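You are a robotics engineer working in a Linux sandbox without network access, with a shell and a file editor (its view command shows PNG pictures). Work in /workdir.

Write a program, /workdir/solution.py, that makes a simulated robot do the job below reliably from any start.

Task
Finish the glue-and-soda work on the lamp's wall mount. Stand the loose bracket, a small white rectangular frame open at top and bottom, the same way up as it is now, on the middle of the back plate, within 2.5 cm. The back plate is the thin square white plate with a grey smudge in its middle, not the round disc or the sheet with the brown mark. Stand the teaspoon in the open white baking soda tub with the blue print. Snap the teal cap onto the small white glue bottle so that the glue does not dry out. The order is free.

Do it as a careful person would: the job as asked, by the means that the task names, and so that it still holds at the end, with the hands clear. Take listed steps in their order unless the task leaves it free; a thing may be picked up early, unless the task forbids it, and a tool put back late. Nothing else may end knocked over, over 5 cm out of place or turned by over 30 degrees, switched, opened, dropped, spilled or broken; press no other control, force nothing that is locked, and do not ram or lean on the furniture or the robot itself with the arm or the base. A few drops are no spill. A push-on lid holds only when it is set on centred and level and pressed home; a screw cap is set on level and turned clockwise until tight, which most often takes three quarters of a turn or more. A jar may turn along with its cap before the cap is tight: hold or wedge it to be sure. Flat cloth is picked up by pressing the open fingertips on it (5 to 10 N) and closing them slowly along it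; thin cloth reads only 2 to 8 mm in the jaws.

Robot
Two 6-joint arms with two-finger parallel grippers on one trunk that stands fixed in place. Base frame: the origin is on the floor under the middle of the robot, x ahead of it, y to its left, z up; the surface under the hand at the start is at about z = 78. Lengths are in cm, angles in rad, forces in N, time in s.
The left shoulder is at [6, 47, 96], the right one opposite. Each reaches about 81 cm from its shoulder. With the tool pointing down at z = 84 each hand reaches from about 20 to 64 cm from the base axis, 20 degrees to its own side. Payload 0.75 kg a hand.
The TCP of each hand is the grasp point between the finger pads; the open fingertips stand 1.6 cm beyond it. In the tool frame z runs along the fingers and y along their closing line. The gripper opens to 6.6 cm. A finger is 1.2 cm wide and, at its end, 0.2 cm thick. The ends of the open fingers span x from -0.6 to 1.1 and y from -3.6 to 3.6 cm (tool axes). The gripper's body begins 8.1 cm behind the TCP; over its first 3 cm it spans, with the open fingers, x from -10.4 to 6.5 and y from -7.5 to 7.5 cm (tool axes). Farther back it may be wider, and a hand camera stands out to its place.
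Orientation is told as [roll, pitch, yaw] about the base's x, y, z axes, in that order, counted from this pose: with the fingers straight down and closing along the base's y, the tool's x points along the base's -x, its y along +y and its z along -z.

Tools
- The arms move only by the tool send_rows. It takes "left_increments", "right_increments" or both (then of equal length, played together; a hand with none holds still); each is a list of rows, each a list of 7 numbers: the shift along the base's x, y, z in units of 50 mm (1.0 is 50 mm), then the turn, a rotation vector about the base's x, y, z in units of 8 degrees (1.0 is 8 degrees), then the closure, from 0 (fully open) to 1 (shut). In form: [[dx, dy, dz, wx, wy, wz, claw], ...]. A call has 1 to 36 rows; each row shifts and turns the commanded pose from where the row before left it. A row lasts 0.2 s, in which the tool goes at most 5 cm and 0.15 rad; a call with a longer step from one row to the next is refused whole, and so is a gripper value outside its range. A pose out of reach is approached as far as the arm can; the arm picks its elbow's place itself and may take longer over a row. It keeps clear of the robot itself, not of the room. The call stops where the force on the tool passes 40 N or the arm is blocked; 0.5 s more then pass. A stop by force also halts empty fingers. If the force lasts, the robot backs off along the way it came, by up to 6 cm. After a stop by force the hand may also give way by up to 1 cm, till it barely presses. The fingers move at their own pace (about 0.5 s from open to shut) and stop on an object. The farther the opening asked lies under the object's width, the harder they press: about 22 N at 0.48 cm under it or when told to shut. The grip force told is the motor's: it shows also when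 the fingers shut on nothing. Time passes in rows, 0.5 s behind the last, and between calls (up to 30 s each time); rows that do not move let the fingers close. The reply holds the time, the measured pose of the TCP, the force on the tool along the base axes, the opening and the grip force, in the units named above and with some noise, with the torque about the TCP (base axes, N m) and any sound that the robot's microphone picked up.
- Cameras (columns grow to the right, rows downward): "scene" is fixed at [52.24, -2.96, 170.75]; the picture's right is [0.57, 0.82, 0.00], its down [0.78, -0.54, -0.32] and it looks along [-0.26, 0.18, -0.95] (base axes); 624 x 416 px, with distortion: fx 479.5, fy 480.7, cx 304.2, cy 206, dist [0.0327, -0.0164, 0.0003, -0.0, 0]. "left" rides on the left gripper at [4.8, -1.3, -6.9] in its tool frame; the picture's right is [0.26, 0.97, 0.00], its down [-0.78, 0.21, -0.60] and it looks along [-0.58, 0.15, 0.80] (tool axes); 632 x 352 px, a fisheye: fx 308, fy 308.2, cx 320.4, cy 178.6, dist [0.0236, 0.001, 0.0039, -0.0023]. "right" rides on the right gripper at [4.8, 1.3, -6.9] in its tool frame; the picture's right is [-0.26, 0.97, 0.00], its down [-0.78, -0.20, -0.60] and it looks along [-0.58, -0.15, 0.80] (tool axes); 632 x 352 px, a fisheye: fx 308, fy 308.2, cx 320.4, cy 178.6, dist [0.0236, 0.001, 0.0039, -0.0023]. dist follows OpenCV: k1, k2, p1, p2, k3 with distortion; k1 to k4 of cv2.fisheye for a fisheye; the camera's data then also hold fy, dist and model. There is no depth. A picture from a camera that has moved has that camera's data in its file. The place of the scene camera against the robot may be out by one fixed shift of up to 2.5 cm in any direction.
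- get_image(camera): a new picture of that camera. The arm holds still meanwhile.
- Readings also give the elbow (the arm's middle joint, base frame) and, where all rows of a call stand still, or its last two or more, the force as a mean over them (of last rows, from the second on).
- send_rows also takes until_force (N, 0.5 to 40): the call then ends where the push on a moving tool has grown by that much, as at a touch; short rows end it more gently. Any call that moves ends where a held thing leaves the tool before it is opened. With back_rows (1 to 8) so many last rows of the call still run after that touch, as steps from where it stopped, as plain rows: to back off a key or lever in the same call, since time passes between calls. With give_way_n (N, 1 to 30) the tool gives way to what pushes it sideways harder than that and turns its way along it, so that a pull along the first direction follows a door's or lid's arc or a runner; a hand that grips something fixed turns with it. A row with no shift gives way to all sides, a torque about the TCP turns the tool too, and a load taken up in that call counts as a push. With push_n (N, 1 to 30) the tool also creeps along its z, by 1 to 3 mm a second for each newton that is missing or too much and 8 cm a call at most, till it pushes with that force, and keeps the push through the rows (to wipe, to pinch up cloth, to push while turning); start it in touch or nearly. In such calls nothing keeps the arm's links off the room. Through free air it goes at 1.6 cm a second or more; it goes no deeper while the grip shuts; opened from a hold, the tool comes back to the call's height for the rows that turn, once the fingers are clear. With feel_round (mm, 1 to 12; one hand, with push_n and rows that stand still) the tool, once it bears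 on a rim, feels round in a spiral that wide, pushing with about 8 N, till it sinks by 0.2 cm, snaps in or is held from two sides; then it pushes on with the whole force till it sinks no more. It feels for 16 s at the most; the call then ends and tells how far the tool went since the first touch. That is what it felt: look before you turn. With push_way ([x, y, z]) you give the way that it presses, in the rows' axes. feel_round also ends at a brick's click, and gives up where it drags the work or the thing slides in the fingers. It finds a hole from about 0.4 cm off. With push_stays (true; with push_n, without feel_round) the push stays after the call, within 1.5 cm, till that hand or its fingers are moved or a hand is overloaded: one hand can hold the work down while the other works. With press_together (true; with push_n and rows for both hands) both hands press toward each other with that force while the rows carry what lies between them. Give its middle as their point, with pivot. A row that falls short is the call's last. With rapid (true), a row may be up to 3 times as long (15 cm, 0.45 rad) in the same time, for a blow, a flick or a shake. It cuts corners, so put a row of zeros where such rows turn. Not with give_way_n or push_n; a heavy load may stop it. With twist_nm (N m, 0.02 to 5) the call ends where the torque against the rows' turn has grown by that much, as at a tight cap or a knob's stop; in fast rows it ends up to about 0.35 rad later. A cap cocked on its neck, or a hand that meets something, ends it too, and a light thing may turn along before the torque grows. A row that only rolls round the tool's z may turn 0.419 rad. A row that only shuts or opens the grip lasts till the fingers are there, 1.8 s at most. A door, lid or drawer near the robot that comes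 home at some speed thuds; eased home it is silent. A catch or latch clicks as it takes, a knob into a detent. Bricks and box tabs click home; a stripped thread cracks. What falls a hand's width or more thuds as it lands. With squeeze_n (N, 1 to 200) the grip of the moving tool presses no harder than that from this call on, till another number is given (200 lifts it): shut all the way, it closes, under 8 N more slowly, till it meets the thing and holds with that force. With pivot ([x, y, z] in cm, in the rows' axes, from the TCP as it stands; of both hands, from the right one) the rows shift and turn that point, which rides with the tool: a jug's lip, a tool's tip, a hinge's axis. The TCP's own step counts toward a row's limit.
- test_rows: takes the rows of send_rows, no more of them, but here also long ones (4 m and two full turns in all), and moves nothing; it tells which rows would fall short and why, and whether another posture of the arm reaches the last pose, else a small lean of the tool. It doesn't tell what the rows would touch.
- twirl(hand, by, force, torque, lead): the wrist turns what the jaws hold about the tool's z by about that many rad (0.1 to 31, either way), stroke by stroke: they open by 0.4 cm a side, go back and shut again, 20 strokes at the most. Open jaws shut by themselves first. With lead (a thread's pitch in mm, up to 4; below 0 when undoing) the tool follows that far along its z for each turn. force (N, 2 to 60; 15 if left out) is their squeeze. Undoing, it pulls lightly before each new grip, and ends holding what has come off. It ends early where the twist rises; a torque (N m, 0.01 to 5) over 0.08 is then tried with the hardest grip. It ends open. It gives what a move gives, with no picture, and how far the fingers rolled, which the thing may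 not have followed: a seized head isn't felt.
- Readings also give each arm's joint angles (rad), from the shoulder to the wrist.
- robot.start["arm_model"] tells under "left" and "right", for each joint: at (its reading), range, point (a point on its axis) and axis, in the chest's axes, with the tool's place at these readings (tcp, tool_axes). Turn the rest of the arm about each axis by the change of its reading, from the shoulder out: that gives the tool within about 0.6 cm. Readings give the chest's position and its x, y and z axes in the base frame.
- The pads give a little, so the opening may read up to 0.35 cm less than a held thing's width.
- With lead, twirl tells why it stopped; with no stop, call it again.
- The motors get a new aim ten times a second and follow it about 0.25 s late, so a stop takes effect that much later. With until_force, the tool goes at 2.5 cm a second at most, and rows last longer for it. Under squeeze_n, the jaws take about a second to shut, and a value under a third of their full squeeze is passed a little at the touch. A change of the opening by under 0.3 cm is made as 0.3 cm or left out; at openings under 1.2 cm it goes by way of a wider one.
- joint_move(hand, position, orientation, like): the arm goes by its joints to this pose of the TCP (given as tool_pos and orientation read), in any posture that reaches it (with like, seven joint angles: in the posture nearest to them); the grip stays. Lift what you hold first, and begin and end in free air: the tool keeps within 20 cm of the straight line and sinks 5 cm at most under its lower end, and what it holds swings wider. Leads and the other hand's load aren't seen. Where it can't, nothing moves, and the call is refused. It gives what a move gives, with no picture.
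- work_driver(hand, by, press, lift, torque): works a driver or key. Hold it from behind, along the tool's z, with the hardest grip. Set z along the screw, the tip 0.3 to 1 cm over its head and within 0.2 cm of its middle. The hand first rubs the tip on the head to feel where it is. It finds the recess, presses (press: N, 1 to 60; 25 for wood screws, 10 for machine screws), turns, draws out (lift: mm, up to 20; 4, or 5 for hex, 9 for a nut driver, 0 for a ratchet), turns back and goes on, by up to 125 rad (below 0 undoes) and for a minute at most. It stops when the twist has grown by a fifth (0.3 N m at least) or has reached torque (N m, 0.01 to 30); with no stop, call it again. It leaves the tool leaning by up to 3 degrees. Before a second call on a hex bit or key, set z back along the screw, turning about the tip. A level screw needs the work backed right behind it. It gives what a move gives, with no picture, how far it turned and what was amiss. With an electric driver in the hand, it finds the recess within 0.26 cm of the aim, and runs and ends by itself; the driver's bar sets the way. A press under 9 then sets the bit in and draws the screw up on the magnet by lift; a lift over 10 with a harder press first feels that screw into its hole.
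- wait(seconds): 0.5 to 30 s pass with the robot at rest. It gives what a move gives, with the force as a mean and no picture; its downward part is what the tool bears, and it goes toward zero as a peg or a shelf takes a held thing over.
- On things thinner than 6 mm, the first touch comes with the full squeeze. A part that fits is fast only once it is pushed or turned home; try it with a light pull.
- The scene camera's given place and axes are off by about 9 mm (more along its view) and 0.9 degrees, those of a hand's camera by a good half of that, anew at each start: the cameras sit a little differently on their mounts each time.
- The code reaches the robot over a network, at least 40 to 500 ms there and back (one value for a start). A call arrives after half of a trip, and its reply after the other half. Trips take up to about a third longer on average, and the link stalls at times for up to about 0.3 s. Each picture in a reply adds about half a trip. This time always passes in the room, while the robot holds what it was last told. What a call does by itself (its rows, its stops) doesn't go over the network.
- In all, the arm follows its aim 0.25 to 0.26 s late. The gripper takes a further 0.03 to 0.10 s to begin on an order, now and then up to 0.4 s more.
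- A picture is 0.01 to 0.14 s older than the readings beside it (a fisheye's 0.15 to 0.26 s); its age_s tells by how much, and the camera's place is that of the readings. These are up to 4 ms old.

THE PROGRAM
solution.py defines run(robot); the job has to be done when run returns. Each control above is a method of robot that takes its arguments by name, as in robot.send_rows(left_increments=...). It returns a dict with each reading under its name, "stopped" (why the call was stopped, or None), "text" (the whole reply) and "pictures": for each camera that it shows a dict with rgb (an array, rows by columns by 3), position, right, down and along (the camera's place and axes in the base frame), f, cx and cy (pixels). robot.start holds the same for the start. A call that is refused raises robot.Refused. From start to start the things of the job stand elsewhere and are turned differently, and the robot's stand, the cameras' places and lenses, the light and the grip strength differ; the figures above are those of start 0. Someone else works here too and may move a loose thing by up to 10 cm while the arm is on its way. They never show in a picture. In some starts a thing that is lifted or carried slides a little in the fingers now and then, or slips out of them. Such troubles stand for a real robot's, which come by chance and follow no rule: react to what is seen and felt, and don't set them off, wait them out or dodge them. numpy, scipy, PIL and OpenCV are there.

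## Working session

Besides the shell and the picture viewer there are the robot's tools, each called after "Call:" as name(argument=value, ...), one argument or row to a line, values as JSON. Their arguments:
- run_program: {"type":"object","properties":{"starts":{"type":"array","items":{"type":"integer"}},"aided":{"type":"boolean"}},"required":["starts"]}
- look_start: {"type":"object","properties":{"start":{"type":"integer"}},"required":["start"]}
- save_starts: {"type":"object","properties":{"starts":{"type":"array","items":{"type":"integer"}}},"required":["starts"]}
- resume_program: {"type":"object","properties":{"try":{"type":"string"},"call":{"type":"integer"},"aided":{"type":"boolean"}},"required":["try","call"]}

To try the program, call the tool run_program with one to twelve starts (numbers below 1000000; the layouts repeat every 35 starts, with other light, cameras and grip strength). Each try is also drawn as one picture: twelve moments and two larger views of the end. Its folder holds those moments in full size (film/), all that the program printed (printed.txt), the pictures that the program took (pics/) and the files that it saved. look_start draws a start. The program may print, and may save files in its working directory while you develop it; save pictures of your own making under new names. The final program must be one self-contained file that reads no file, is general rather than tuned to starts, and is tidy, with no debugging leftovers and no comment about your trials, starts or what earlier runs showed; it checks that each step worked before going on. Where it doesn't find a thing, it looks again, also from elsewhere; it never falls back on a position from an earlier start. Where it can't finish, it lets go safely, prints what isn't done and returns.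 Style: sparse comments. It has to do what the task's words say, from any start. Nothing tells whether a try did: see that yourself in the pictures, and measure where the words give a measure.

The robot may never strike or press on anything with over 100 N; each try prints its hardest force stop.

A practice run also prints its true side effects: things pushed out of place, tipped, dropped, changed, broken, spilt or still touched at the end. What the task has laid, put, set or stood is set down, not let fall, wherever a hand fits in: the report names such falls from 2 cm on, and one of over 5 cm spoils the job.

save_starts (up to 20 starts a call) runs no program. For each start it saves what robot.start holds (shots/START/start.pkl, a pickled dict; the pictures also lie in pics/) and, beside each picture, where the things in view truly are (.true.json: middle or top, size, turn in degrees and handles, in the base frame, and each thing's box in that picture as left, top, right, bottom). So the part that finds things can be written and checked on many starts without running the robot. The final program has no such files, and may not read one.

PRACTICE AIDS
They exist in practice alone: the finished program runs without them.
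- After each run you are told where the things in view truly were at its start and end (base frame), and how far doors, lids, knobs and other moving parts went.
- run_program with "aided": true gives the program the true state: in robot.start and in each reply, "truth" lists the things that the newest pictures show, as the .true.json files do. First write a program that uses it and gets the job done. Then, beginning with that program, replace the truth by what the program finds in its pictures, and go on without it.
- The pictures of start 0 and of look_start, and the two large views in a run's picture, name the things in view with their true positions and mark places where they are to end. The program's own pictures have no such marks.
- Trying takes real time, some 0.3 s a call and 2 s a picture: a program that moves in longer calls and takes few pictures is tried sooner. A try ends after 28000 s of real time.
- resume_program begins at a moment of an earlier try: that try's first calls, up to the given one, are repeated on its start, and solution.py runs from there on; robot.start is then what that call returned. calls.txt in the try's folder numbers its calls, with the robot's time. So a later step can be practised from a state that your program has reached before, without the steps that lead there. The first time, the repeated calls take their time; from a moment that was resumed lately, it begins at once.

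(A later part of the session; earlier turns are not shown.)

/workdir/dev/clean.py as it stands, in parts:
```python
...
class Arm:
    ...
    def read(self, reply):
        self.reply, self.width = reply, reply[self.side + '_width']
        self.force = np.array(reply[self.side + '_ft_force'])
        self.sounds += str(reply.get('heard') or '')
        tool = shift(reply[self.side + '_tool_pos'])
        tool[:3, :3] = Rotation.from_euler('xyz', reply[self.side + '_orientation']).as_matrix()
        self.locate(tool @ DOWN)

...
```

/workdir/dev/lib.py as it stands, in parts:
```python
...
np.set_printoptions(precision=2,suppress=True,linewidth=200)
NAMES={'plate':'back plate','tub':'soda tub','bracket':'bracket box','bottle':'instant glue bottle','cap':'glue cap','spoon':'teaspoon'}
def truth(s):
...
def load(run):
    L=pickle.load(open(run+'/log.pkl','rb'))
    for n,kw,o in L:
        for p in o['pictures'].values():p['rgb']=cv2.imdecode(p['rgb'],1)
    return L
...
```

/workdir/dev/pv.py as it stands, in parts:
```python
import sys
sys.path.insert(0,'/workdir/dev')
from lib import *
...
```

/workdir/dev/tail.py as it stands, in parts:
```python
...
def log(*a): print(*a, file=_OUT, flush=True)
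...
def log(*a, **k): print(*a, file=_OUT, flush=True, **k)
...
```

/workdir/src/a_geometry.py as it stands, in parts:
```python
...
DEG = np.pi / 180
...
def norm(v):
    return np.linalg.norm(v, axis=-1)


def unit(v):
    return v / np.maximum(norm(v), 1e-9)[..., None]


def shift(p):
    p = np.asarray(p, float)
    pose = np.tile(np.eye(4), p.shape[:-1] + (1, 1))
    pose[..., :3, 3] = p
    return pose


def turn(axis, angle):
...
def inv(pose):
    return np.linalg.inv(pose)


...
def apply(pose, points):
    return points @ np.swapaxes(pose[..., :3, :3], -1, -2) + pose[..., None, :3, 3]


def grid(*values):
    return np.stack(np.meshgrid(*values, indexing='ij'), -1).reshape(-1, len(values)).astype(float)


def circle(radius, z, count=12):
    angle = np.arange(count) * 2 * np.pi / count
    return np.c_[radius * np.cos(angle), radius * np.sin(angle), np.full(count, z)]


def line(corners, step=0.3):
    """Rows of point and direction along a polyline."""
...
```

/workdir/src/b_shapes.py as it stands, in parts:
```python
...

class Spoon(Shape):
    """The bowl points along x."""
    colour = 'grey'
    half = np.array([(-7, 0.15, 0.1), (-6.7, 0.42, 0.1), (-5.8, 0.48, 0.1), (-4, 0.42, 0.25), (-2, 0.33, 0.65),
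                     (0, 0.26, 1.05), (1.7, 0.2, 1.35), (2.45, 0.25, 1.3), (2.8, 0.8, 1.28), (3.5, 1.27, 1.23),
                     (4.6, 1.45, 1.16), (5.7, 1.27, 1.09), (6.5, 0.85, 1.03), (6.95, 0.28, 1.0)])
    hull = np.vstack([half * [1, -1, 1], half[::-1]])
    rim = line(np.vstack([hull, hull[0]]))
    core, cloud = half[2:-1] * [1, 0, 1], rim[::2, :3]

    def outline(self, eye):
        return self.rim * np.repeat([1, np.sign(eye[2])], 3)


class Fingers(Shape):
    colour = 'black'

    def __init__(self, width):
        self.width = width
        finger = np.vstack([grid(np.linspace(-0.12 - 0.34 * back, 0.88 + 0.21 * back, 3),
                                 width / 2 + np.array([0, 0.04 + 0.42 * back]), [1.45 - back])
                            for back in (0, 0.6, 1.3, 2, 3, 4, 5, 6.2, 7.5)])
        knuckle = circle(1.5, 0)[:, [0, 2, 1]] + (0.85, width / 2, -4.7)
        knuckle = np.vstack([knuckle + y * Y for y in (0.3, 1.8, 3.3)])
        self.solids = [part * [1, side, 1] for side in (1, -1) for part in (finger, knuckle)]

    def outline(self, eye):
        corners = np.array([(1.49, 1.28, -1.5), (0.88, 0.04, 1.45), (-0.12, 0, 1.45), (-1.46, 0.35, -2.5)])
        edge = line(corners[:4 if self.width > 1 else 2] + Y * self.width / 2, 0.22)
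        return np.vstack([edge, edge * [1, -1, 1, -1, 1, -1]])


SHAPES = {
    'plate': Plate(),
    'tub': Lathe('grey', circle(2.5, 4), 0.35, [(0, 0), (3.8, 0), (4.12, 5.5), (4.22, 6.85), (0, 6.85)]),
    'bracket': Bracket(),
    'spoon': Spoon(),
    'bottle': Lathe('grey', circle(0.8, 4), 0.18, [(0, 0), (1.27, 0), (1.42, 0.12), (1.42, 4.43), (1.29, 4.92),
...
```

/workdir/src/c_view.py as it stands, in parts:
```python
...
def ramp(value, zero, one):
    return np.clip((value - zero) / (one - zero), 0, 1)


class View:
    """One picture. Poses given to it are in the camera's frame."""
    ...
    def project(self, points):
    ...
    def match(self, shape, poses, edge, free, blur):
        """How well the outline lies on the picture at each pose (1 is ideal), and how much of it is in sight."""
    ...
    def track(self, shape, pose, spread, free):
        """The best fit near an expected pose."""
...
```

```bash
cd /workdir && cat > dev/slips.py <<'E'
import sys,glob,pickle,re
for d in sorted(glob.glob(f'/workdir/runs/{sys.argv[1]}*')):
    t=open(d+'/out.txt').read()
    ns=[int(m) for m in re.findall(r'SETBACK #(\d+) the \w+ slipped',t)]
    if not ns: continue
    L=pickle.load(open(d+'/log.pkl','rb'))
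    for n in ns:
        name,kw,o=L[n]; side=[k for k in kw if 'incre' in k][0].split('_')[0]
        print(d[-10:],n,len(kw[side+'_increments']),'stopped',o['stopped'],'heard',o.get('heard'),'w',o[side+'_width'],'gf',o[side+'_grasp_force'],o[side+'_tool_pos'])
        k=n-1
        while k>n-4:
            if side+'_width' in L[k][2]: print('     before',k,L[k][2][side+'_width'],L[k][2][side+'_grasp_force'],L[k][2][side+'_tool_pos'],L[k][2][side+'_orientation'])
            k-=1
E
python3 dev/slips.py 009
```

```text
09_start11 210 3 stopped None heard None w 0.14 gf 28.9 [47.75, -3.07, 93.78]
     before 207 0.4 7.1 [48.08, -2.55, 94.79] [0.014, 0.979, -1.308]
009_start4 129 18 stopped None heard None w 0.14 gf 32.6 [45.41, 11.01, 96.25]
     before 128 0.63 33.0 [44.2, -13.29, 82.36] [-0.003, 0.258, 2.273]
     before 126 0.63 33.0 [44.12, -13.39, 82.17] [0.002, 0.26, 2.274]
009_start7 130 6 stopped stopped in row 6 (right hand): the held thing left the tool; the commanded pose is now the measured one heard None w 0.0 gf 20.6 [36.44, -22.09, 82.68]
     before 129 0.71 25.8 [36.58, -22.04, 79.92] [-0.204, 0.018, -1.304]
     before 128 1.76 0.0 [36.62, -22.02, 79.95] [-0.203, 0.019, -1.302]
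     before 127 1.76 0.0 [36.86, -22.11, 80.44] [-0.204, 0.01, -1.302]
009_start7 155 18 stopped None heard None w 0.11 gf 26.5 [51.29, 2.14, 95.44]
     before 154 0.7 26.4 [36.07, -22.19, 82.8] [-0.202, 0.009, -1.283]
     before 152 0.7 26.2 [35.94, -22.29, 82.62] [-0.206, 0.007, -1.285]
009_start8 120 6 stopped stopped in row 6 (right hand): the held thing left the tool; the commanded pose is now the measured one heard None w 0.0 gf 25.4 [30.97, -19.86, 82.38]
     before 119 0.65 32.6 [31.03, -19.7, 79.73] [-0.011, -0.024, 1.126]
     before 118 2.77 0.1 [31.06, -19.7, 79.74] [-0.011, -0.024, 1.126]
     before 117 2.77 0.1 [30.94, -19.61, 80.49] [-0.005, -0.024, 1.124]
009_start8 145 28 stopped None heard None w 0.14 gf 32.9 [58.26, -0.34, 94.57]
     before 144 0.61 32.6 [30.6, -20.14, 82.56] [-0.007, -0.02, 1.14]
     before 142 0.61 32.9 [30.47, -20.28, 82.42] [-0.005, -0.016, 1.14]
```

```bash
cd /workdir && for s in 2 4 6 7 8 9 10 11; do echo == $s; grep -E "PLAN spoon|held spoon" runs/009_start$s/out.txt | cut -c1-150 | awk '/PLAN/{c=0} {if(c<3)print; c++}'; done
```

```text
== 2
PLAN spoon right hold 0 [ 0.73  0.99  1.06 -0.21  1.27  2.33] tool z [ 0.01 -0.26 -0.97] x [-0.05  0.96 -0.26]
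      held spoon est [ 44.83 -19.35  81.07] tilt 1.0 true [45.4, -19.6, 81.1] 1 | relerr [0.05 0.17 0.03] true [ -3.7 -17.   -0.4] tgt tilt 0
      held spoon est [48.77 -0.92 94.01] tilt 72.7 true [49.4, -0.8, 94.3] 74 | relerr [ 0.   -0.19 -0.23] true [ 0.3  1.8 12.8] tgt tilt 0
== 4
PLAN spoon right hold 0 [ 0.88  0.85  1.42 -0.6   1.06 -1.04] tool z [ 0.32 -0.38 -0.87] x [ 0.55 -0.67  0.5 ]
PLAN spoon right hold 0 [ 0.83  0.92  1.19 -0.3   1.08 -1.3 ] tool z [ 0.17 -0.2  -0.97] x [ 0.62 -0.74  0.26]
      held spoon est [ 45.12 -16.09  81.21] tilt 0.9 true [46.1, -15.8, 81.2] 16 | relerr [-0.24  0.21  0.08] true [  1.2 -25.4  -0.3] tgt tilt 0
== 6
PLAN spoon right hold 0 [ 0.79  0.9   1.33 -0.5   1.2  -0.87] tool z [ 0.17 -0.47 -0.87] x [ 0.29 -0.81  0.5 ]
      held spoon est [ 44.01 -25.64  81.13] tilt 0.6 true [44.2, -25.9, 81.1] 1 | relerr [-0.07  0.27  0.09] true [  3.  -33.   -0.4] tgt tilt 0
      held spoon est [41.87  9.03 93.11] tilt 71.4 true [41.9, 8.8, 93.1] 73 | relerr [0.08 0.25 0.07] true [ 0.7  1.7 11.6] tgt tilt 0
== 7
PLAN spoon right hold 1 [0.64 0.73 1.55 0.08 1.05 1.89] tool z [-0.19 -0.06 -0.98] x [-0.28  0.96  0.  ]
PLAN spoon right hold 1 [0.65 0.72 1.57 0.08 1.04 1.87] tool z [-0.19 -0.06 -0.98] x [-0.3   0.95  0.  ]
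      held spoon est [ 36.76 -25.62  81.48] tilt 0.7 true [36.8, -25.6, 81.5] 4 | relerr [-0.07  0.2   0.04] true [-15.9 -24.7   0. ] tgt tilt 0
PLAN spoon left hold 2 [-0.7   1.23  0.59  0.03  0.99 -2.6 ] tool z [ 0.26 -0.19 -0.95] x [ 0.28 -0.93  0.26]
PLAN spoon left hold 0 [-0.67  1.23  0.58 -0.26  1.24 -1.89] tool z [-0.07 -0.25 -0.97] x [-0.27 -0.93  0.26]
== 8
PLAN spoon right hold 0 [ 0.84  0.57  1.83  0.    0.74 -0.32] tool z [ 0.  0. -1.] x [-0.4  -0.92  0.  ]
PLAN spoon right hold 0 [ 0.84  0.56  1.85  0.    0.73 -0.34] tool z [ 0.  0. -1.] x [-0.38 -0.92  0.  ]
      held spoon est [ 30.88 -18.73  81.38] tilt 0.6 true [31.4, -18.6, 81.4] 14 | relerr [-0.   -0.17  0.05] true [-26.3 -17.4  -0.1] tgt tilt 0
PLAN spoon left hold 2 [-0.72  1.3   0.43  0.11  1.25  0.97] tool z [ 0.2  -0.03 -0.98] x [0.14 0.99 0.  ]
PLAN spoon left hold 0 [-0.54  1.08  0.9   0.27  1.25  1.22] tool z [ 0.07  0.25 -0.97] x [0.27 0.93 0.26]
PLAN spoon left hold 0 [-0.57  1.14  0.77  0.25  1.33  1.16] tool z [ 0.06  0.25 -0.97] x [0.22 0.94 0.26]
PLAN spoon left hold 0 [-0.49  1.04  0.97  0.29  1.16  1.43] tool z [ 0.12  0.23 -0.97] x [0.44 0.86 0.26]
PLAN spoon left hold 0 [ 0.33  0.93  1.26 -0.51  1.22 -0.92] tool z [-0.04 -0.5  -0.87] x [-0.06 -0.86  0.5 ]
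== 9
PLAN spoon right hold 0 [ 0.44  0.62  1.76  0.3   0.9  -2.24] tool z [-0.2   0.16 -0.97] x [ 0.76 -0.59 -0.26]
      held spoon est [ 34.99 -26.37  81.36] tilt 0.9 true [35.8, -26.3, 81.4] 1 | relerr [0.05 0.17 0.03] true [-18.1 -13.9  -0.1] tgt tilt 0
      held spoon est [ 54.54 -13.04  92.86] tilt 71.9 true [55.4, -13.0, 93.0] 72 | relerr [ 0.01  0.21 -0.08] true [ 1.5 -0.6 11.5] tgt tilt 0
== 10
PLAN spoon right hold 1 [ 0.66  1.16  0.74 -0.34  1.28 -2.05] tool z [ 0.18 -0.27 -0.95] x [ 0.92 -0.29  0.26]
      held spoon est [ 51.38 -16.64  81.17] tilt 0.8 true [51.9, -16.5, 80.7] 9 | relerr [-0.16 -0.05  0.53] true [  2.6 -18.4  -0.8] tgt tilt 0
      held spoon est [51.57  3.08 92.4 ] tilt 51.9 true [52.2, 3.3, 92.4] 58 | relerr [-0.27 -0.14  0.06] true [ 2.9  1.4 10.9] tgt tilt 0
== 11
PLAN spoon right hold 1 [ 0.6   0.87  1.3  -0.13  1.27  0.3 ] tool z [-0.17 -0.27 -0.95] x [-0.91 -0.32  0.26]
PLAN spoon right hold 1 [ 0.61  0.87  1.3  -0.14  1.27  0.29] tool z [-0.17 -0.27 -0.95] x [-0.91 -0.33  0.26]
PLAN spoon left hold 1 [-0.39  1.3   0.45 -0.25  1.16 -1.65] tool z [ 0.12 -0.3  -0.95] x [-0.26 -0.93  0.26]
PLAN spoon left hold 0 [-0.72  1.33  0.38 -0.19  1.24  0.78] tool z [ 0.03 -0.26 -0.97] x [-0.11  0.96 -0.26]
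PLAN spoon right hold 0 [ 0.49  0.76  1.5   0.13  1.12 -2.76] tool z [-0.26 -0.01 -0.97] x [ 0.97  0.04 -0.26]
      held spoon est [ 37.74 -26.56  81.51] tilt 0.4 true [37.8, -27.0, 81.6] 13 | relerr [ 0.16 -0.22 -0.02] true [-10.5 -23.1   0.1] tgt tilt 0
      held spoon est [48.11 -1.64 92.88] tilt 72.9 true [48.0, -2.3, 92.7] 101 | relerr [0.35 0.01 0.25] true [-0.3  1.6 11.2] tgt tilt 0
```

```bash
cd /workdir && grep -hE " w 0\.0[0-9]? | w -0" runs/00[89]_start*/out.txt | grep -oE " w [-0-9.]+" | sort | uniq -c; awk '/^#10[6-9] /{p=1} p{print} /^#115 /{exit}' runs/009_start11/out.txt | cut -c1-200; echo; awk '/^#12[89] /{p=1} p{print} /^#135 /{exit}' runs/009_start11/out.txt | cut -c1-200; echo; grep -E "TRUE MOVE spoon|SETBACK" runs/009_start4/out.txt runs/009_start11/out.txt runs/009_start8/out.txt| cut -c1-200
```

```text
     28  w 0.0
#106 r n=3 [ 42.67 -24.37  82.58] w 1.84 F [3.3 3.3 5.7]   err [ 0.02 -0.    0.02] 0.2
#107 LOOK right  +spo 0.63/0.5/0
#108 r n=2 [ 42.57 -24.98  81.19] w 1.84 F [4.2 4.  5.2]   err [ 0.18 -0.2   0.05] 0.1
#109 LOOK right  +spo 0.52/0.4/1
#110 r n=1 [ 42.09 -25.04  80.29] w 1.84 F [5.1 1.8 6.6]   err [-0.15  0.    0.01] 0.4
#111 r n=1 [ 42.05 -25.17  79.81] w 1.84 F [4.9 4.7 7.7]   err [-0.08  0.03  0.09] 0.2
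#112 r n=0 [ 42.11 -25.25  80.1 ] w 0.25 F [-1.6 -0.4 12.4]   

SETBACK #112 the spoon is not where it was expected
#113 r n=0 [ 42.09 -25.26  79.83] w 1.84 F [6.6 4.6 8.7]   
#114 r n=9 [ 42.09 -25.16  90.26] w 1.84 F [-2.7 -1.8 -9. ]   err [-0.04  0.11 -0.3 ] 1.1
#115 r n=12 [ 30.38 -51.69 106.08] w 1.84 F [11.3 -2.   7.4]   err [0.33 0.34 1.11] 2.0

#128 LOOK right  +spo 0.59/0.5/1
#129 r n=2 [ 42.37 -24.77  81.24] w 1.84 F [5.1 3.1 4.9]   err [-0.05 -0.05  0.1 ] 0.3
#130 LOOK right  +spo 0.53/0.5/1
#131 r n=1 [ 42.3  -24.99  80.48] w 1.84 F [4.2 3.4 6. ]   err [ 0.04 -0.01  0.19] 0.3
#132 r n=1 [ 42.09 -25.18  79.83] w 1.84 F [5.6 4.8 9.5]   err [-0.06 -0.04  0.11] 0.2
#133 r n=0 [ 42.14 -25.21  79.87] w 0.14 F [ 8.2  5.8 11.4]   

SETBACK #133 the spoon is not where it was expected
#134 r n=0 [ 42.15 -25.39  79.84] w 1.8 F [ 9.4  4.6 10.9]   
#135 r n=9 [ 42.27 -25.3   90.06] w 1.84 F [-3.1 -2.7 -9.2]   err [ 0.06  0.12 -0.48] 0.7

runs/009_start4/out.txt:      TRUE MOVE spoon ([45.7, -20.8, 78.7], 0) -> [46.2, -15.8, 78.7] 18 hand [ 41.   -16.83  83.87]
runs/009_start4/out.txt:SETBACK #105 the spoon is not where it was expected
runs/009_start4/out.txt:SETBACK #129 the spoon slipped out of the fingers
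runs/009_start11/out.txt:SETBACK #112 the spoon is not where it was expected
runs/009_start11/out.txt:      TRUE MOVE spoon ([38.0, -27.4, 78.7], 0) -> [38.1, -27.5, 78.7] 13 hand
runs/009_start11/out.txt:SETBACK #133 the spoon is not where it was expected
runs/009_start11/out.txt:      TRUE MOVE spoon ([38.1, -27.5, 78.7], 13) -> [37.9, -27.0, 78.7] 13 hand
runs/009_start11/out.txt:SETBACK #141 the spoon is not where it was expected
runs/009_start11/out.txt:SETBACK #149 the spoon is not where it was expected
runs/009_start11/out.txt:SETBACK #210 the spoon slipped out of the fingers
runs/009_start8/out.txt:SETBACK #120 the spoon slipped out of the fingers
runs/009_start8/out.txt:      TRUE MOVE spoon ([31.9, -18.0, 78.7], 0) -> [31.5, -18.4, 78.7] 13 hand
runs/009_start8/out.txt:SETBACK #145 the spoon slipped out of the fingers
runs/009_start8/out.txt:SETBACK #153 the spoon is not where it was expected
runs/009_start8/out.txt:SETBACK #159 the spoon is not where it was expected
runs/009_start8/out.txt:SETBACK #171 the spoon is not where it was expected
runs/009_start8/out.txt:SETBACK #177 the spoon is not where it was expected
runs/009_start8/out.txt:SETBACK #183 the spoon is not where it was expected
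```

```bash
cd /workdir && python3 dev/pv.py runs/009_start /tmp/a.png 3 0.75 11/109 11/130 11/208 8/116 8/143 4/127 && ls; ls tries 2>/dev/null | tail -3
```

```text
dev
mk.sh
pics
runs
shots
solution.py
src
start0
```

View /tmp/a.png

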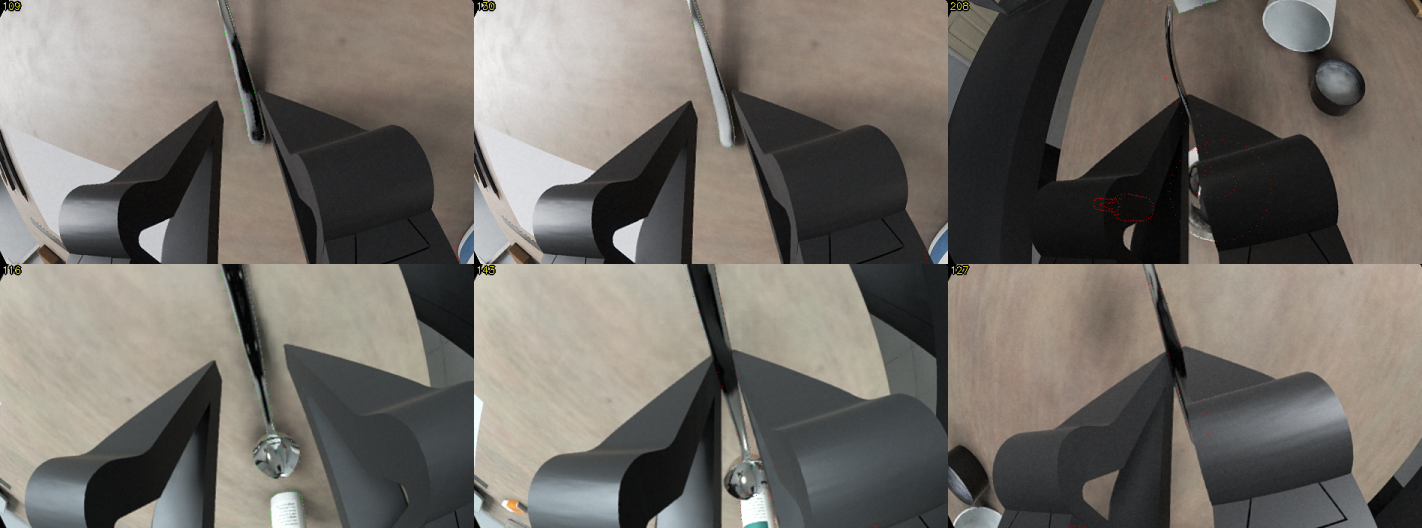

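```bash
cd /workdir && grep -E "HUNT spoon|SEEK spoon" -B0 runs/009_start8/out.txt runs/009_start11/out.txt runs/009_start4/out.txt runs/009_start7/out.txt | cut -c6-140; grep -E "LOOK" runs/009_start11/out.txt | awk -F'[# ]' '$2>200 && $2<222' | cut -c1-120; python3 dev/pv.py runs/009_start /tmp/a.png 4 300 11/206:spoon 11/208:spoon 11/209:spoon 11/202:spoon 10/140:spoon 9/130:spoon 6/130:spoon 2/130:spoon
```

```text
009_start8/out.txt:HUNT spoon [ 33.67 -20.94  78.  ] [31.9, -18.0, 78.7]

009_start8/out.txt:HUNT spoon [ 31.06 -18.38  78.  ] [31.5, -18.4, 78.7]

009_start8/out.txt:HUNT spoon [55.12 10.24 78.  ] [59.2, -2.3, 83.3]

009_start8/out.txt:HUNT spoon [55.05 26.7  78.  ] [59.2, -2.3, 83.3]

009_start8/out.txt:HUNT spoon [55.   24.51 78.  ] [59.2, -2.3, 83.3]

009_start8/out.txt:HUNT spoon [56.78 28.77 78.  ] [59.2, -2.3, 83.3]

009_start8/out.txt:HUNT spoon [51.32 49.79 78.  ] [59.2, -2.3, 83.3]

009_start8/out.txt:HUNT spoon False [59.2, -2.3, 83.3]

009_start8/out.txt:SEEK spoon True 2 0.38 [54.98 -1.14 83.23] [59.2, -2.3, 83.3]

009_start11/out.txt:HUNT spoon [ 39.41 -28.09  78.  ] [38.0, -27.4, 78.7]

009_start11/out.txt:HUNT spoon [ 38.17 -26.69  78.  ] [38.1, -27.5, 78.7]

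009_start11/out.txt:HUNT spoon [64.   21.37 78.  ] [37.9, -27.0, 78.7]

009_start11/out.txt:HUNT spoon False [37.9, -27.0, 78.7]

009_start11/out.txt:HUNT spoon [51.08  5.23 78.  ] [37.9, -27.0, 78.7]

009_start11/out.txt:HUNT spoon False [37.9, -27.0, 78.7]

009_start11/out.txt:HUNT spoon False [37.9, -27.0, 78.7]

009_start11/out.txt:HUNT spoon False [37.9, -27.0, 78.7]

009_start11/out.txt:HUNT spoon False [37.9, -27.0, 78.7]

009_start11/out.txt:HUNT spoon False [37.9, -27.0, 78.7]

009_start11/out.txt:HUNT spoon False [37.9, -27.0, 78.7]

009_start11/out.txt:HUNT spoon False [37.9, -27.0, 78.7]

009_start11/out.txt:HUNT spoon False [37.9, -27.0, 78.7]

009_start11/out.txt:HUNT spoon False [37.9, -27.0, 78.7]

009_start11/out.txt:HUNT spoon False [37.9, -27.0, 78.7]

009_start11/out.txt:HUNT spoon False [37.9, -27.0, 78.7]

009_start11/out.txt:HUNT spoon False [37.9, -27.0, 78.7]

009_start11/out.txt:HUNT spoon [ 37.78 -26.46  78.  ] [37.9, -27.0, 78.7]

009_start11/out.txt:HUNT spoon False [49.5, -2.5, 83.3]

009_start11/out.txt:SEEK spoon True 2 0.4 [46.38 -6.01 83.97] [49.5, -2.5, 83.3]

009_start4/out.txt:HUNT spoon [ 47.82 -23.4   78.  ] [45.7, -20.8, 78.7]

009_start4/out.txt:HUNT spoon [ 45.09 -16.26  78.  ] [46.2, -15.8, 78.7]

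009_start4/out.txt:HUNT spoon False [43.9, 11.2, 83.3]

009_start4/out.txt:SEEK spoon True 2 0.44 [42.58  7.41 83.29] [43.9, 11.2, 83.3]

009_start7/out.txt:HUNT spoon [ 38.66 -23.57  78.  ] [37.5, -25.4, 78.7]

009_start7/out.txt:HUNT spoon [ 36.98 -25.5   78.  ] [37.0, -25.5, 78.7]

009_start7/out.txt:HUNT spoon [55.28  7.7  78.  ] [51.5, 0.5, 83.3]

009_start7/out.txt:HUNT spoon [50.53  7.67 78.  ] [51.5, 0.5, 83.3]

009_start7/out.txt:HUNT spoon False [51.5, 0.5, 83.3]

009_start7/out.txt:SEEK spoon True 2 0.44 [51.11  0.63 83.27] [51.5, 0.5, 83.3]
#204 LOOK right  +spoH 0.22/0.3/4 +bot 0.71/0.6/0
#208 LOOK right  -spoH -0.11/0.3/17
#209 LOOK left  +tub 0.51/1.0/0 -spoH 0.26/0.7/0 +bot 0.42/0.7/1 +cap 0.68/1.0/1
#214 LOOK scene  +pla 0.83/0.9/0 +tub 0.74/1.0/0 +bra 0.34/1.0/0 +bot 0.73/0.5/0 +cap 0.62/1.0/1
#217 LOOK right  +pla 0.81/0.8/3 +tub 0.84/1.0/1 +bra 0.48/1.0/0 +bot 0.75/0.6/1
#219 LOOK right  +pla 0.39/0.3/1 +tub 0.85/1.0/1 +bra 0.25/0.3/1 +bot 0.79/0.7/0 +cap 0.88/1.0/0
```

```bash
cd /workdir && grep -nE "SEEK spoon" runs/00[89]_start*/out.txt | cut -c6-140; python3 - <<'E'
import re,glob
for s in (8,11,4):
    n=0
    for l in open(f'/workdir/runs/009_start{s}/out.txt'):
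        m=re.match(r'#(\d+)',l)
        if m:n=m.group(1)
        if l.startswith('SEEK spoon'):print(s,n)
E
```

```text
008_start0/out.txt:183:SEEK spoon True 0.33 [45.04  6.2  84.64] [49.2, 10.1, 83.9]
008_start1/out.txt:185:SEEK spoon True 0.43 [47.19 -3.23 84.57] [46.8, -3.3, 84.2]
008_start3/out.txt:192:SEEK spoon True 0.45 [55.34 -4.16 84.07] [55.2, -3.8, 84.1]
008_start5/out.txt:179:SEEK spoon True 0.38 [ 65.15 -13.32  84.58] [64.9, -13.4, 84.1]
009_start10/out.txt:167:SEEK spoon True 2 0.36 [51.1   2.27 83.43] [51.8, 2.6, 83.7]
009_start11/out.txt:279:SEEK spoon True 2 0.4 [46.38 -6.01 83.97] [49.5, -2.5, 83.3]
009_start2/out.txt:189:SEEK spoon True 2 0.41 [47.92  0.7  84.01] [48.5, 0.5, 84.0]
009_start4/out.txt:169:SEEK spoon True 2 0.44 [42.58  7.41 83.29] [43.9, 11.2, 83.3]
009_start6/out.txt:176:SEEK spoon True 2 0.38 [41.69 10.12 83.91] [41.8, 9.9, 83.8]
009_start7/out.txt:228:SEEK spoon True 2 0.44 [51.11  0.63 83.27] [51.5, 0.5, 83.3]
009_start8/out.txt:244:SEEK spoon True 2 0.38 [54.98 -1.14 83.23] [59.2, -2.3, 83.3]
009_start9/out.txt:169:SEEK spoon True 2 0.41 [ 55.88 -13.72  83.91] [56.5, -13.6, 83.8]
8 189
11 219
4 138
```

View /tmp/a.png

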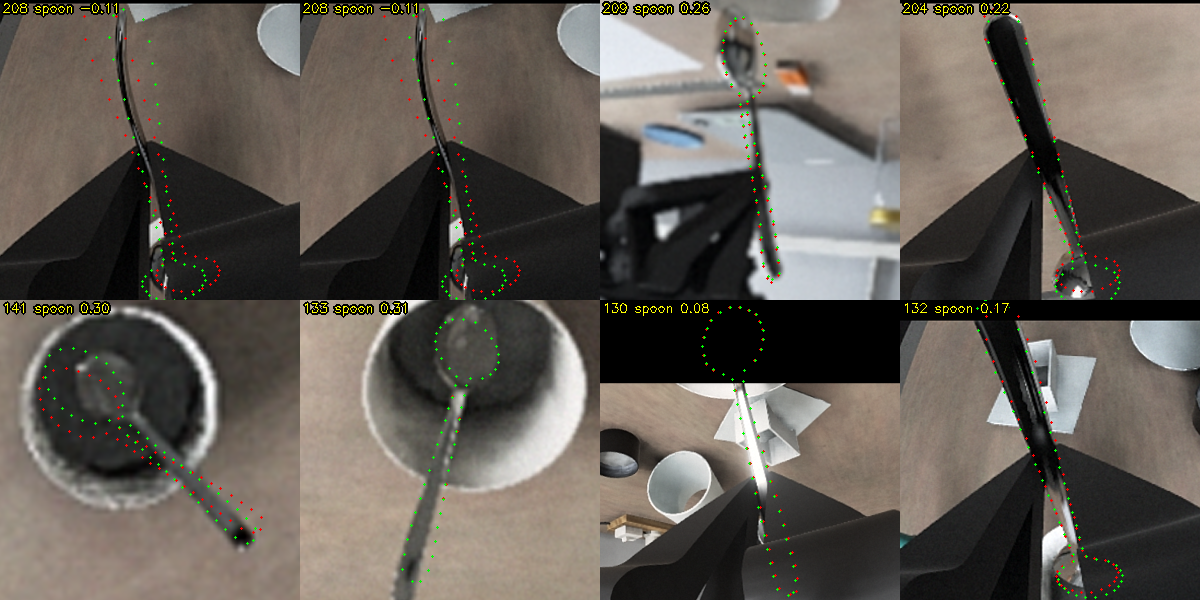

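```bash
cd /workdir && python3 dev/pv.py runs/009_start /tmp/a.png 3 330 8/189:spoon 11/219:spoon 4/138:spoon 8/187:tub 11/217:tub 4/136:tub
```

```text
(no output)
```

View /tmp/a.png

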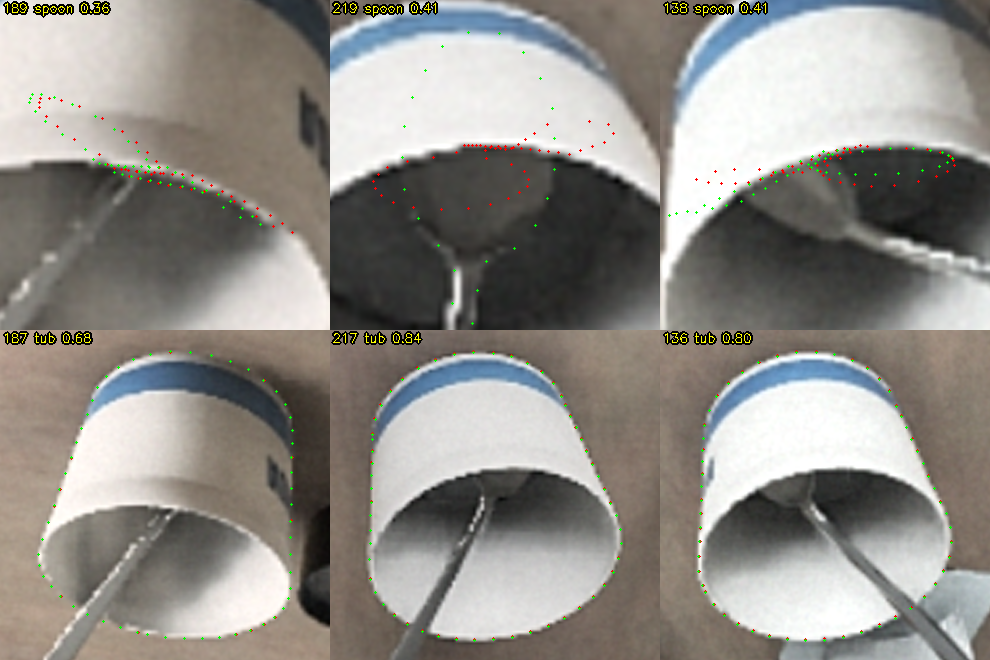

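```bash
cd /workdir && cp -r src dev/src_v2 && python3 - <<'E'
import re
p='src/b_shapes.py';s=open(p).read()
a=s.index('class Spoon(Shape):');b=s.index('class Fingers(Shape):')
s=s[:a]+'''class Spoon(Shape):
    """The bowl points along x. Each station has its x, half width, top and depth."""
    colour = 'grey'
    STATIONS = [(-7, 0.15, 0.12, 0.12), (-6.7, 0.42, 0.12, 0.12), (-5.8, 0.48, 0.12, 0.12), (-4, 0.42, 0.27, 0.16),
                (-2, 0.33, 0.65, 0.18), (0, 0.26, 1.05, 0.2), (1.7, 0.2, 1.35, 0.22), (2.45, 0.25, 1.3, 0.25),
                (2.8, 0.8, 1.28, 0.55), (3.5, 1.27, 1.23, 0.95), (4.6, 1.45, 1.16, 1.12), (5.7, 1.27, 1.09, 0.9),
                (6.5, 0.85, 1.03, 0.5), (6.95, 0.28, 1.0, 0.12)]

    def __init__(self, count=None):
        arc = circle(1, 0)[:7]
        self.sections = np.array([np.c_[np.full(7, x), half * arc[:, 0], top - depth * arc[:, 1]]
                                  for x, half, top, depth in self.STATIONS[:count]])
        self.hull = np.vstack(self.sections[:, ::3])
        self.core, self.cloud = self.sections[2:-1, 0] * [1, 0, 1], self.outline(99 * Z)[::2, :3]

    def outline(self, eye):
        across = (self.sections * np.cross(eye - self.sections[:, :1], X)).sum(-1)
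        rows = np.arange(len(across))
        ring = np.vstack([self.sections[rows, across.argmin(1)], self.sections[rows, across.argmax(1)][::-1]])
        return line(np.vstack([ring, ring[0]]))


'''+s[b:]
open(p,'w').write(s)
E
cat > dev/t_tub.py <<'E'
import sys,re
sys.path.insert(0,'/workdir/dev')
from lib import *
HANDLE=Spoon(int(sys.argv[1]))
def leaning(out,yaw,pitch,roll):
    return turn(2,yaw)@shift(np.outer(out,X)+0.6*Z)@turn(1,pitch)@turn(0,roll)@shift([-7,0,-0.7])
yaw,pitch,roll=grid(np.arange(0,360,5),[43,50,58,68],[0,180]).T*DEG
POSES=leaning(6.3/np.tan(pitch)-3.9,yaw,pitch,roll)
def sight(L,C,n):
    p=dict(list(L[n][2]['pictures'].values())[0]);p['rgb']=cv2.imdecode(p['rgb'],1);v=View(p)
    cam,poses,m=C[n];free=np.unpackbits(m)[:v.free.size].reshape(v.free.shape).astype(np.float32)
    eye=inv(cam)@poses['tub']
    own=np.vstack([SHAPES['tub'].outline(inv(eye)[:3,3])[:,:3],circle(4.1,6.85,80)])
    for u in v.project(apply(eye,own)):cv2.circle(free,tuple(np.round(u).astype(int)),4,0,-1)
    return v,eye,free
def seek(shape,poses,sigma,sights):
    spread=np.diag(sigma)**2;options=[]
    def full(eye,pose):
        P=eye@pose;return ramp(norm(np.cross(P[:3,0],unit(P[:3,3]))),0.2,0.5)
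    scores=[sum(v.match(shape,eye@pose,shape.outline(inv(eye@pose)[:3,3]),free,3)[0]*full(eye,pose) for v,eye,free in sights) for pose in poses]
    for pose in poses[np.argsort(scores)[-8:]]:
        fits=[v.track(shape,eye@pose,spread,free) for v,eye,free in sights]
        merits=sorted(fit.merit*full(s[1],pose) if fit else 0 for fit,s in zip(fits,sights))
        options.append((np.mean(merits[-2:]),merits,pose))
    return max(options,key=lambda o:o[0])
for d in sorted(glob.glob('/workdir/runs/009*')):
    L=pickle.load(open(d+'/log.pkl','rb'));C=pickle.load(open(d+'/cams.pkl','rb'))
    pos,neg=[],[]
    for l in open(d+'/out.txt'):
        m=re.match(r'#(\d+) LOOK (left|right).*\+tub ([\d.]+)/(1.0|0.9)',l)
        if m and 'spoH' not in l and float(m.group(3))>.5:
            n=int(m.group(1));T={t['name']:t for t in L[n][2]['truth']}
            inn='teaspoon' in T and T['teaspoon']['centre'][2]>82
            (pos if inn else neg).append((n,T))
    o=d[-10:]
    for name,S in (('pos',pos[:2]),('neg',neg[:2]),('neg',neg[2:4]),('neg',neg[-2:])):
        if len(S)<2:continue
        me,ms,pose=seek(HANDLE,POSES,[0.3,0.3,0.3,0.25,0.05,0.05],[sight(L,C,n) for n,_ in S])
        o+=f' | {name} {[n for n,_ in S]} {me:.2f} {np.round(ms,2)}'
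        if name=='pos':
            T=S[0][1];tub=C[S[0][0]][1]['tub'];o+=f" d={norm((apply(tub@pose,np.array([[0,0,.7]]))[0]-tub[:3,3])[:2]-np.subtract(T['teaspoon']['centre'],T['soda tub']['centre'])[:2]):.1f}"
    print(o)
E
python3 dev/t_tub.py 7
```

```text
09_start10 | pos [132, 134] 0.55 [0.54 0.55] d=0.3 | neg [49, 84] 0.13 [-0.    0.25] | neg [92, 94] 0.18 [0.15 0.21] | neg [94, 96] 0.14 [0.05 0.24]
09_start11 | pos [217, 219] 0.58 [0.58 0.58] d=0.5 | neg [15, 51] 0.09 [0.02 0.17] | neg [55, 57] 0.10 [0.07 0.14] | neg [186, 188] 0.19 [0.06 0.31]
009_start2 | pos [149, 151] 0.55 [0.49 0.62] d=0.1 | neg [56, 62] 0.13 [0.03 0.23] | neg [101, 109] 0.13 [0.07 0.18] | neg [111, 113] 0.14 [0.12 0.16]
009_start4 | pos [136, 138] 0.44 [0.4  0.48] d=0.5 | neg [11, 15] 0.17 [0.16 0.18] | neg [47, 52] 0.04 [-0.03  0.12] | neg [98, 111] 0.20 [0.19 0.21]
009_start6 | pos [141, 143] 0.48 [0.46 0.49] d=0.4 | neg [49, 101] 0.09 [-0.    0.19] | neg [101, 105] 0.10 [0.1  0.11]
009_start7 | pos [161, 167] 0.15 [0.15 0.15] d=1.3 | neg [28, 68] 0.12 [0.03 0.21] | neg [70, 111] 0.07 [0.   0.13] | neg [115, 137] 0.09 [0.08 0.1 ]
009_start8 | pos [151, 157] 0.51 [0.5  0.51] d=0.5 | neg [11, 15] 0.09 [0.08 0.1 ] | neg [51, 57] 0.20 [0.17 0.24] | neg [127, 129] 0.23 [0.07 0.39]
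009_start9 | pos [133, 135] 0.57 [0.57 0.57] d=0.4 | neg [49, 92] 0.09 [-0.01  0.2 ] | neg [96, 98] 0.10 [0.04 0.16] | neg [96, 98] 0.10 [0.04 0.16]
```

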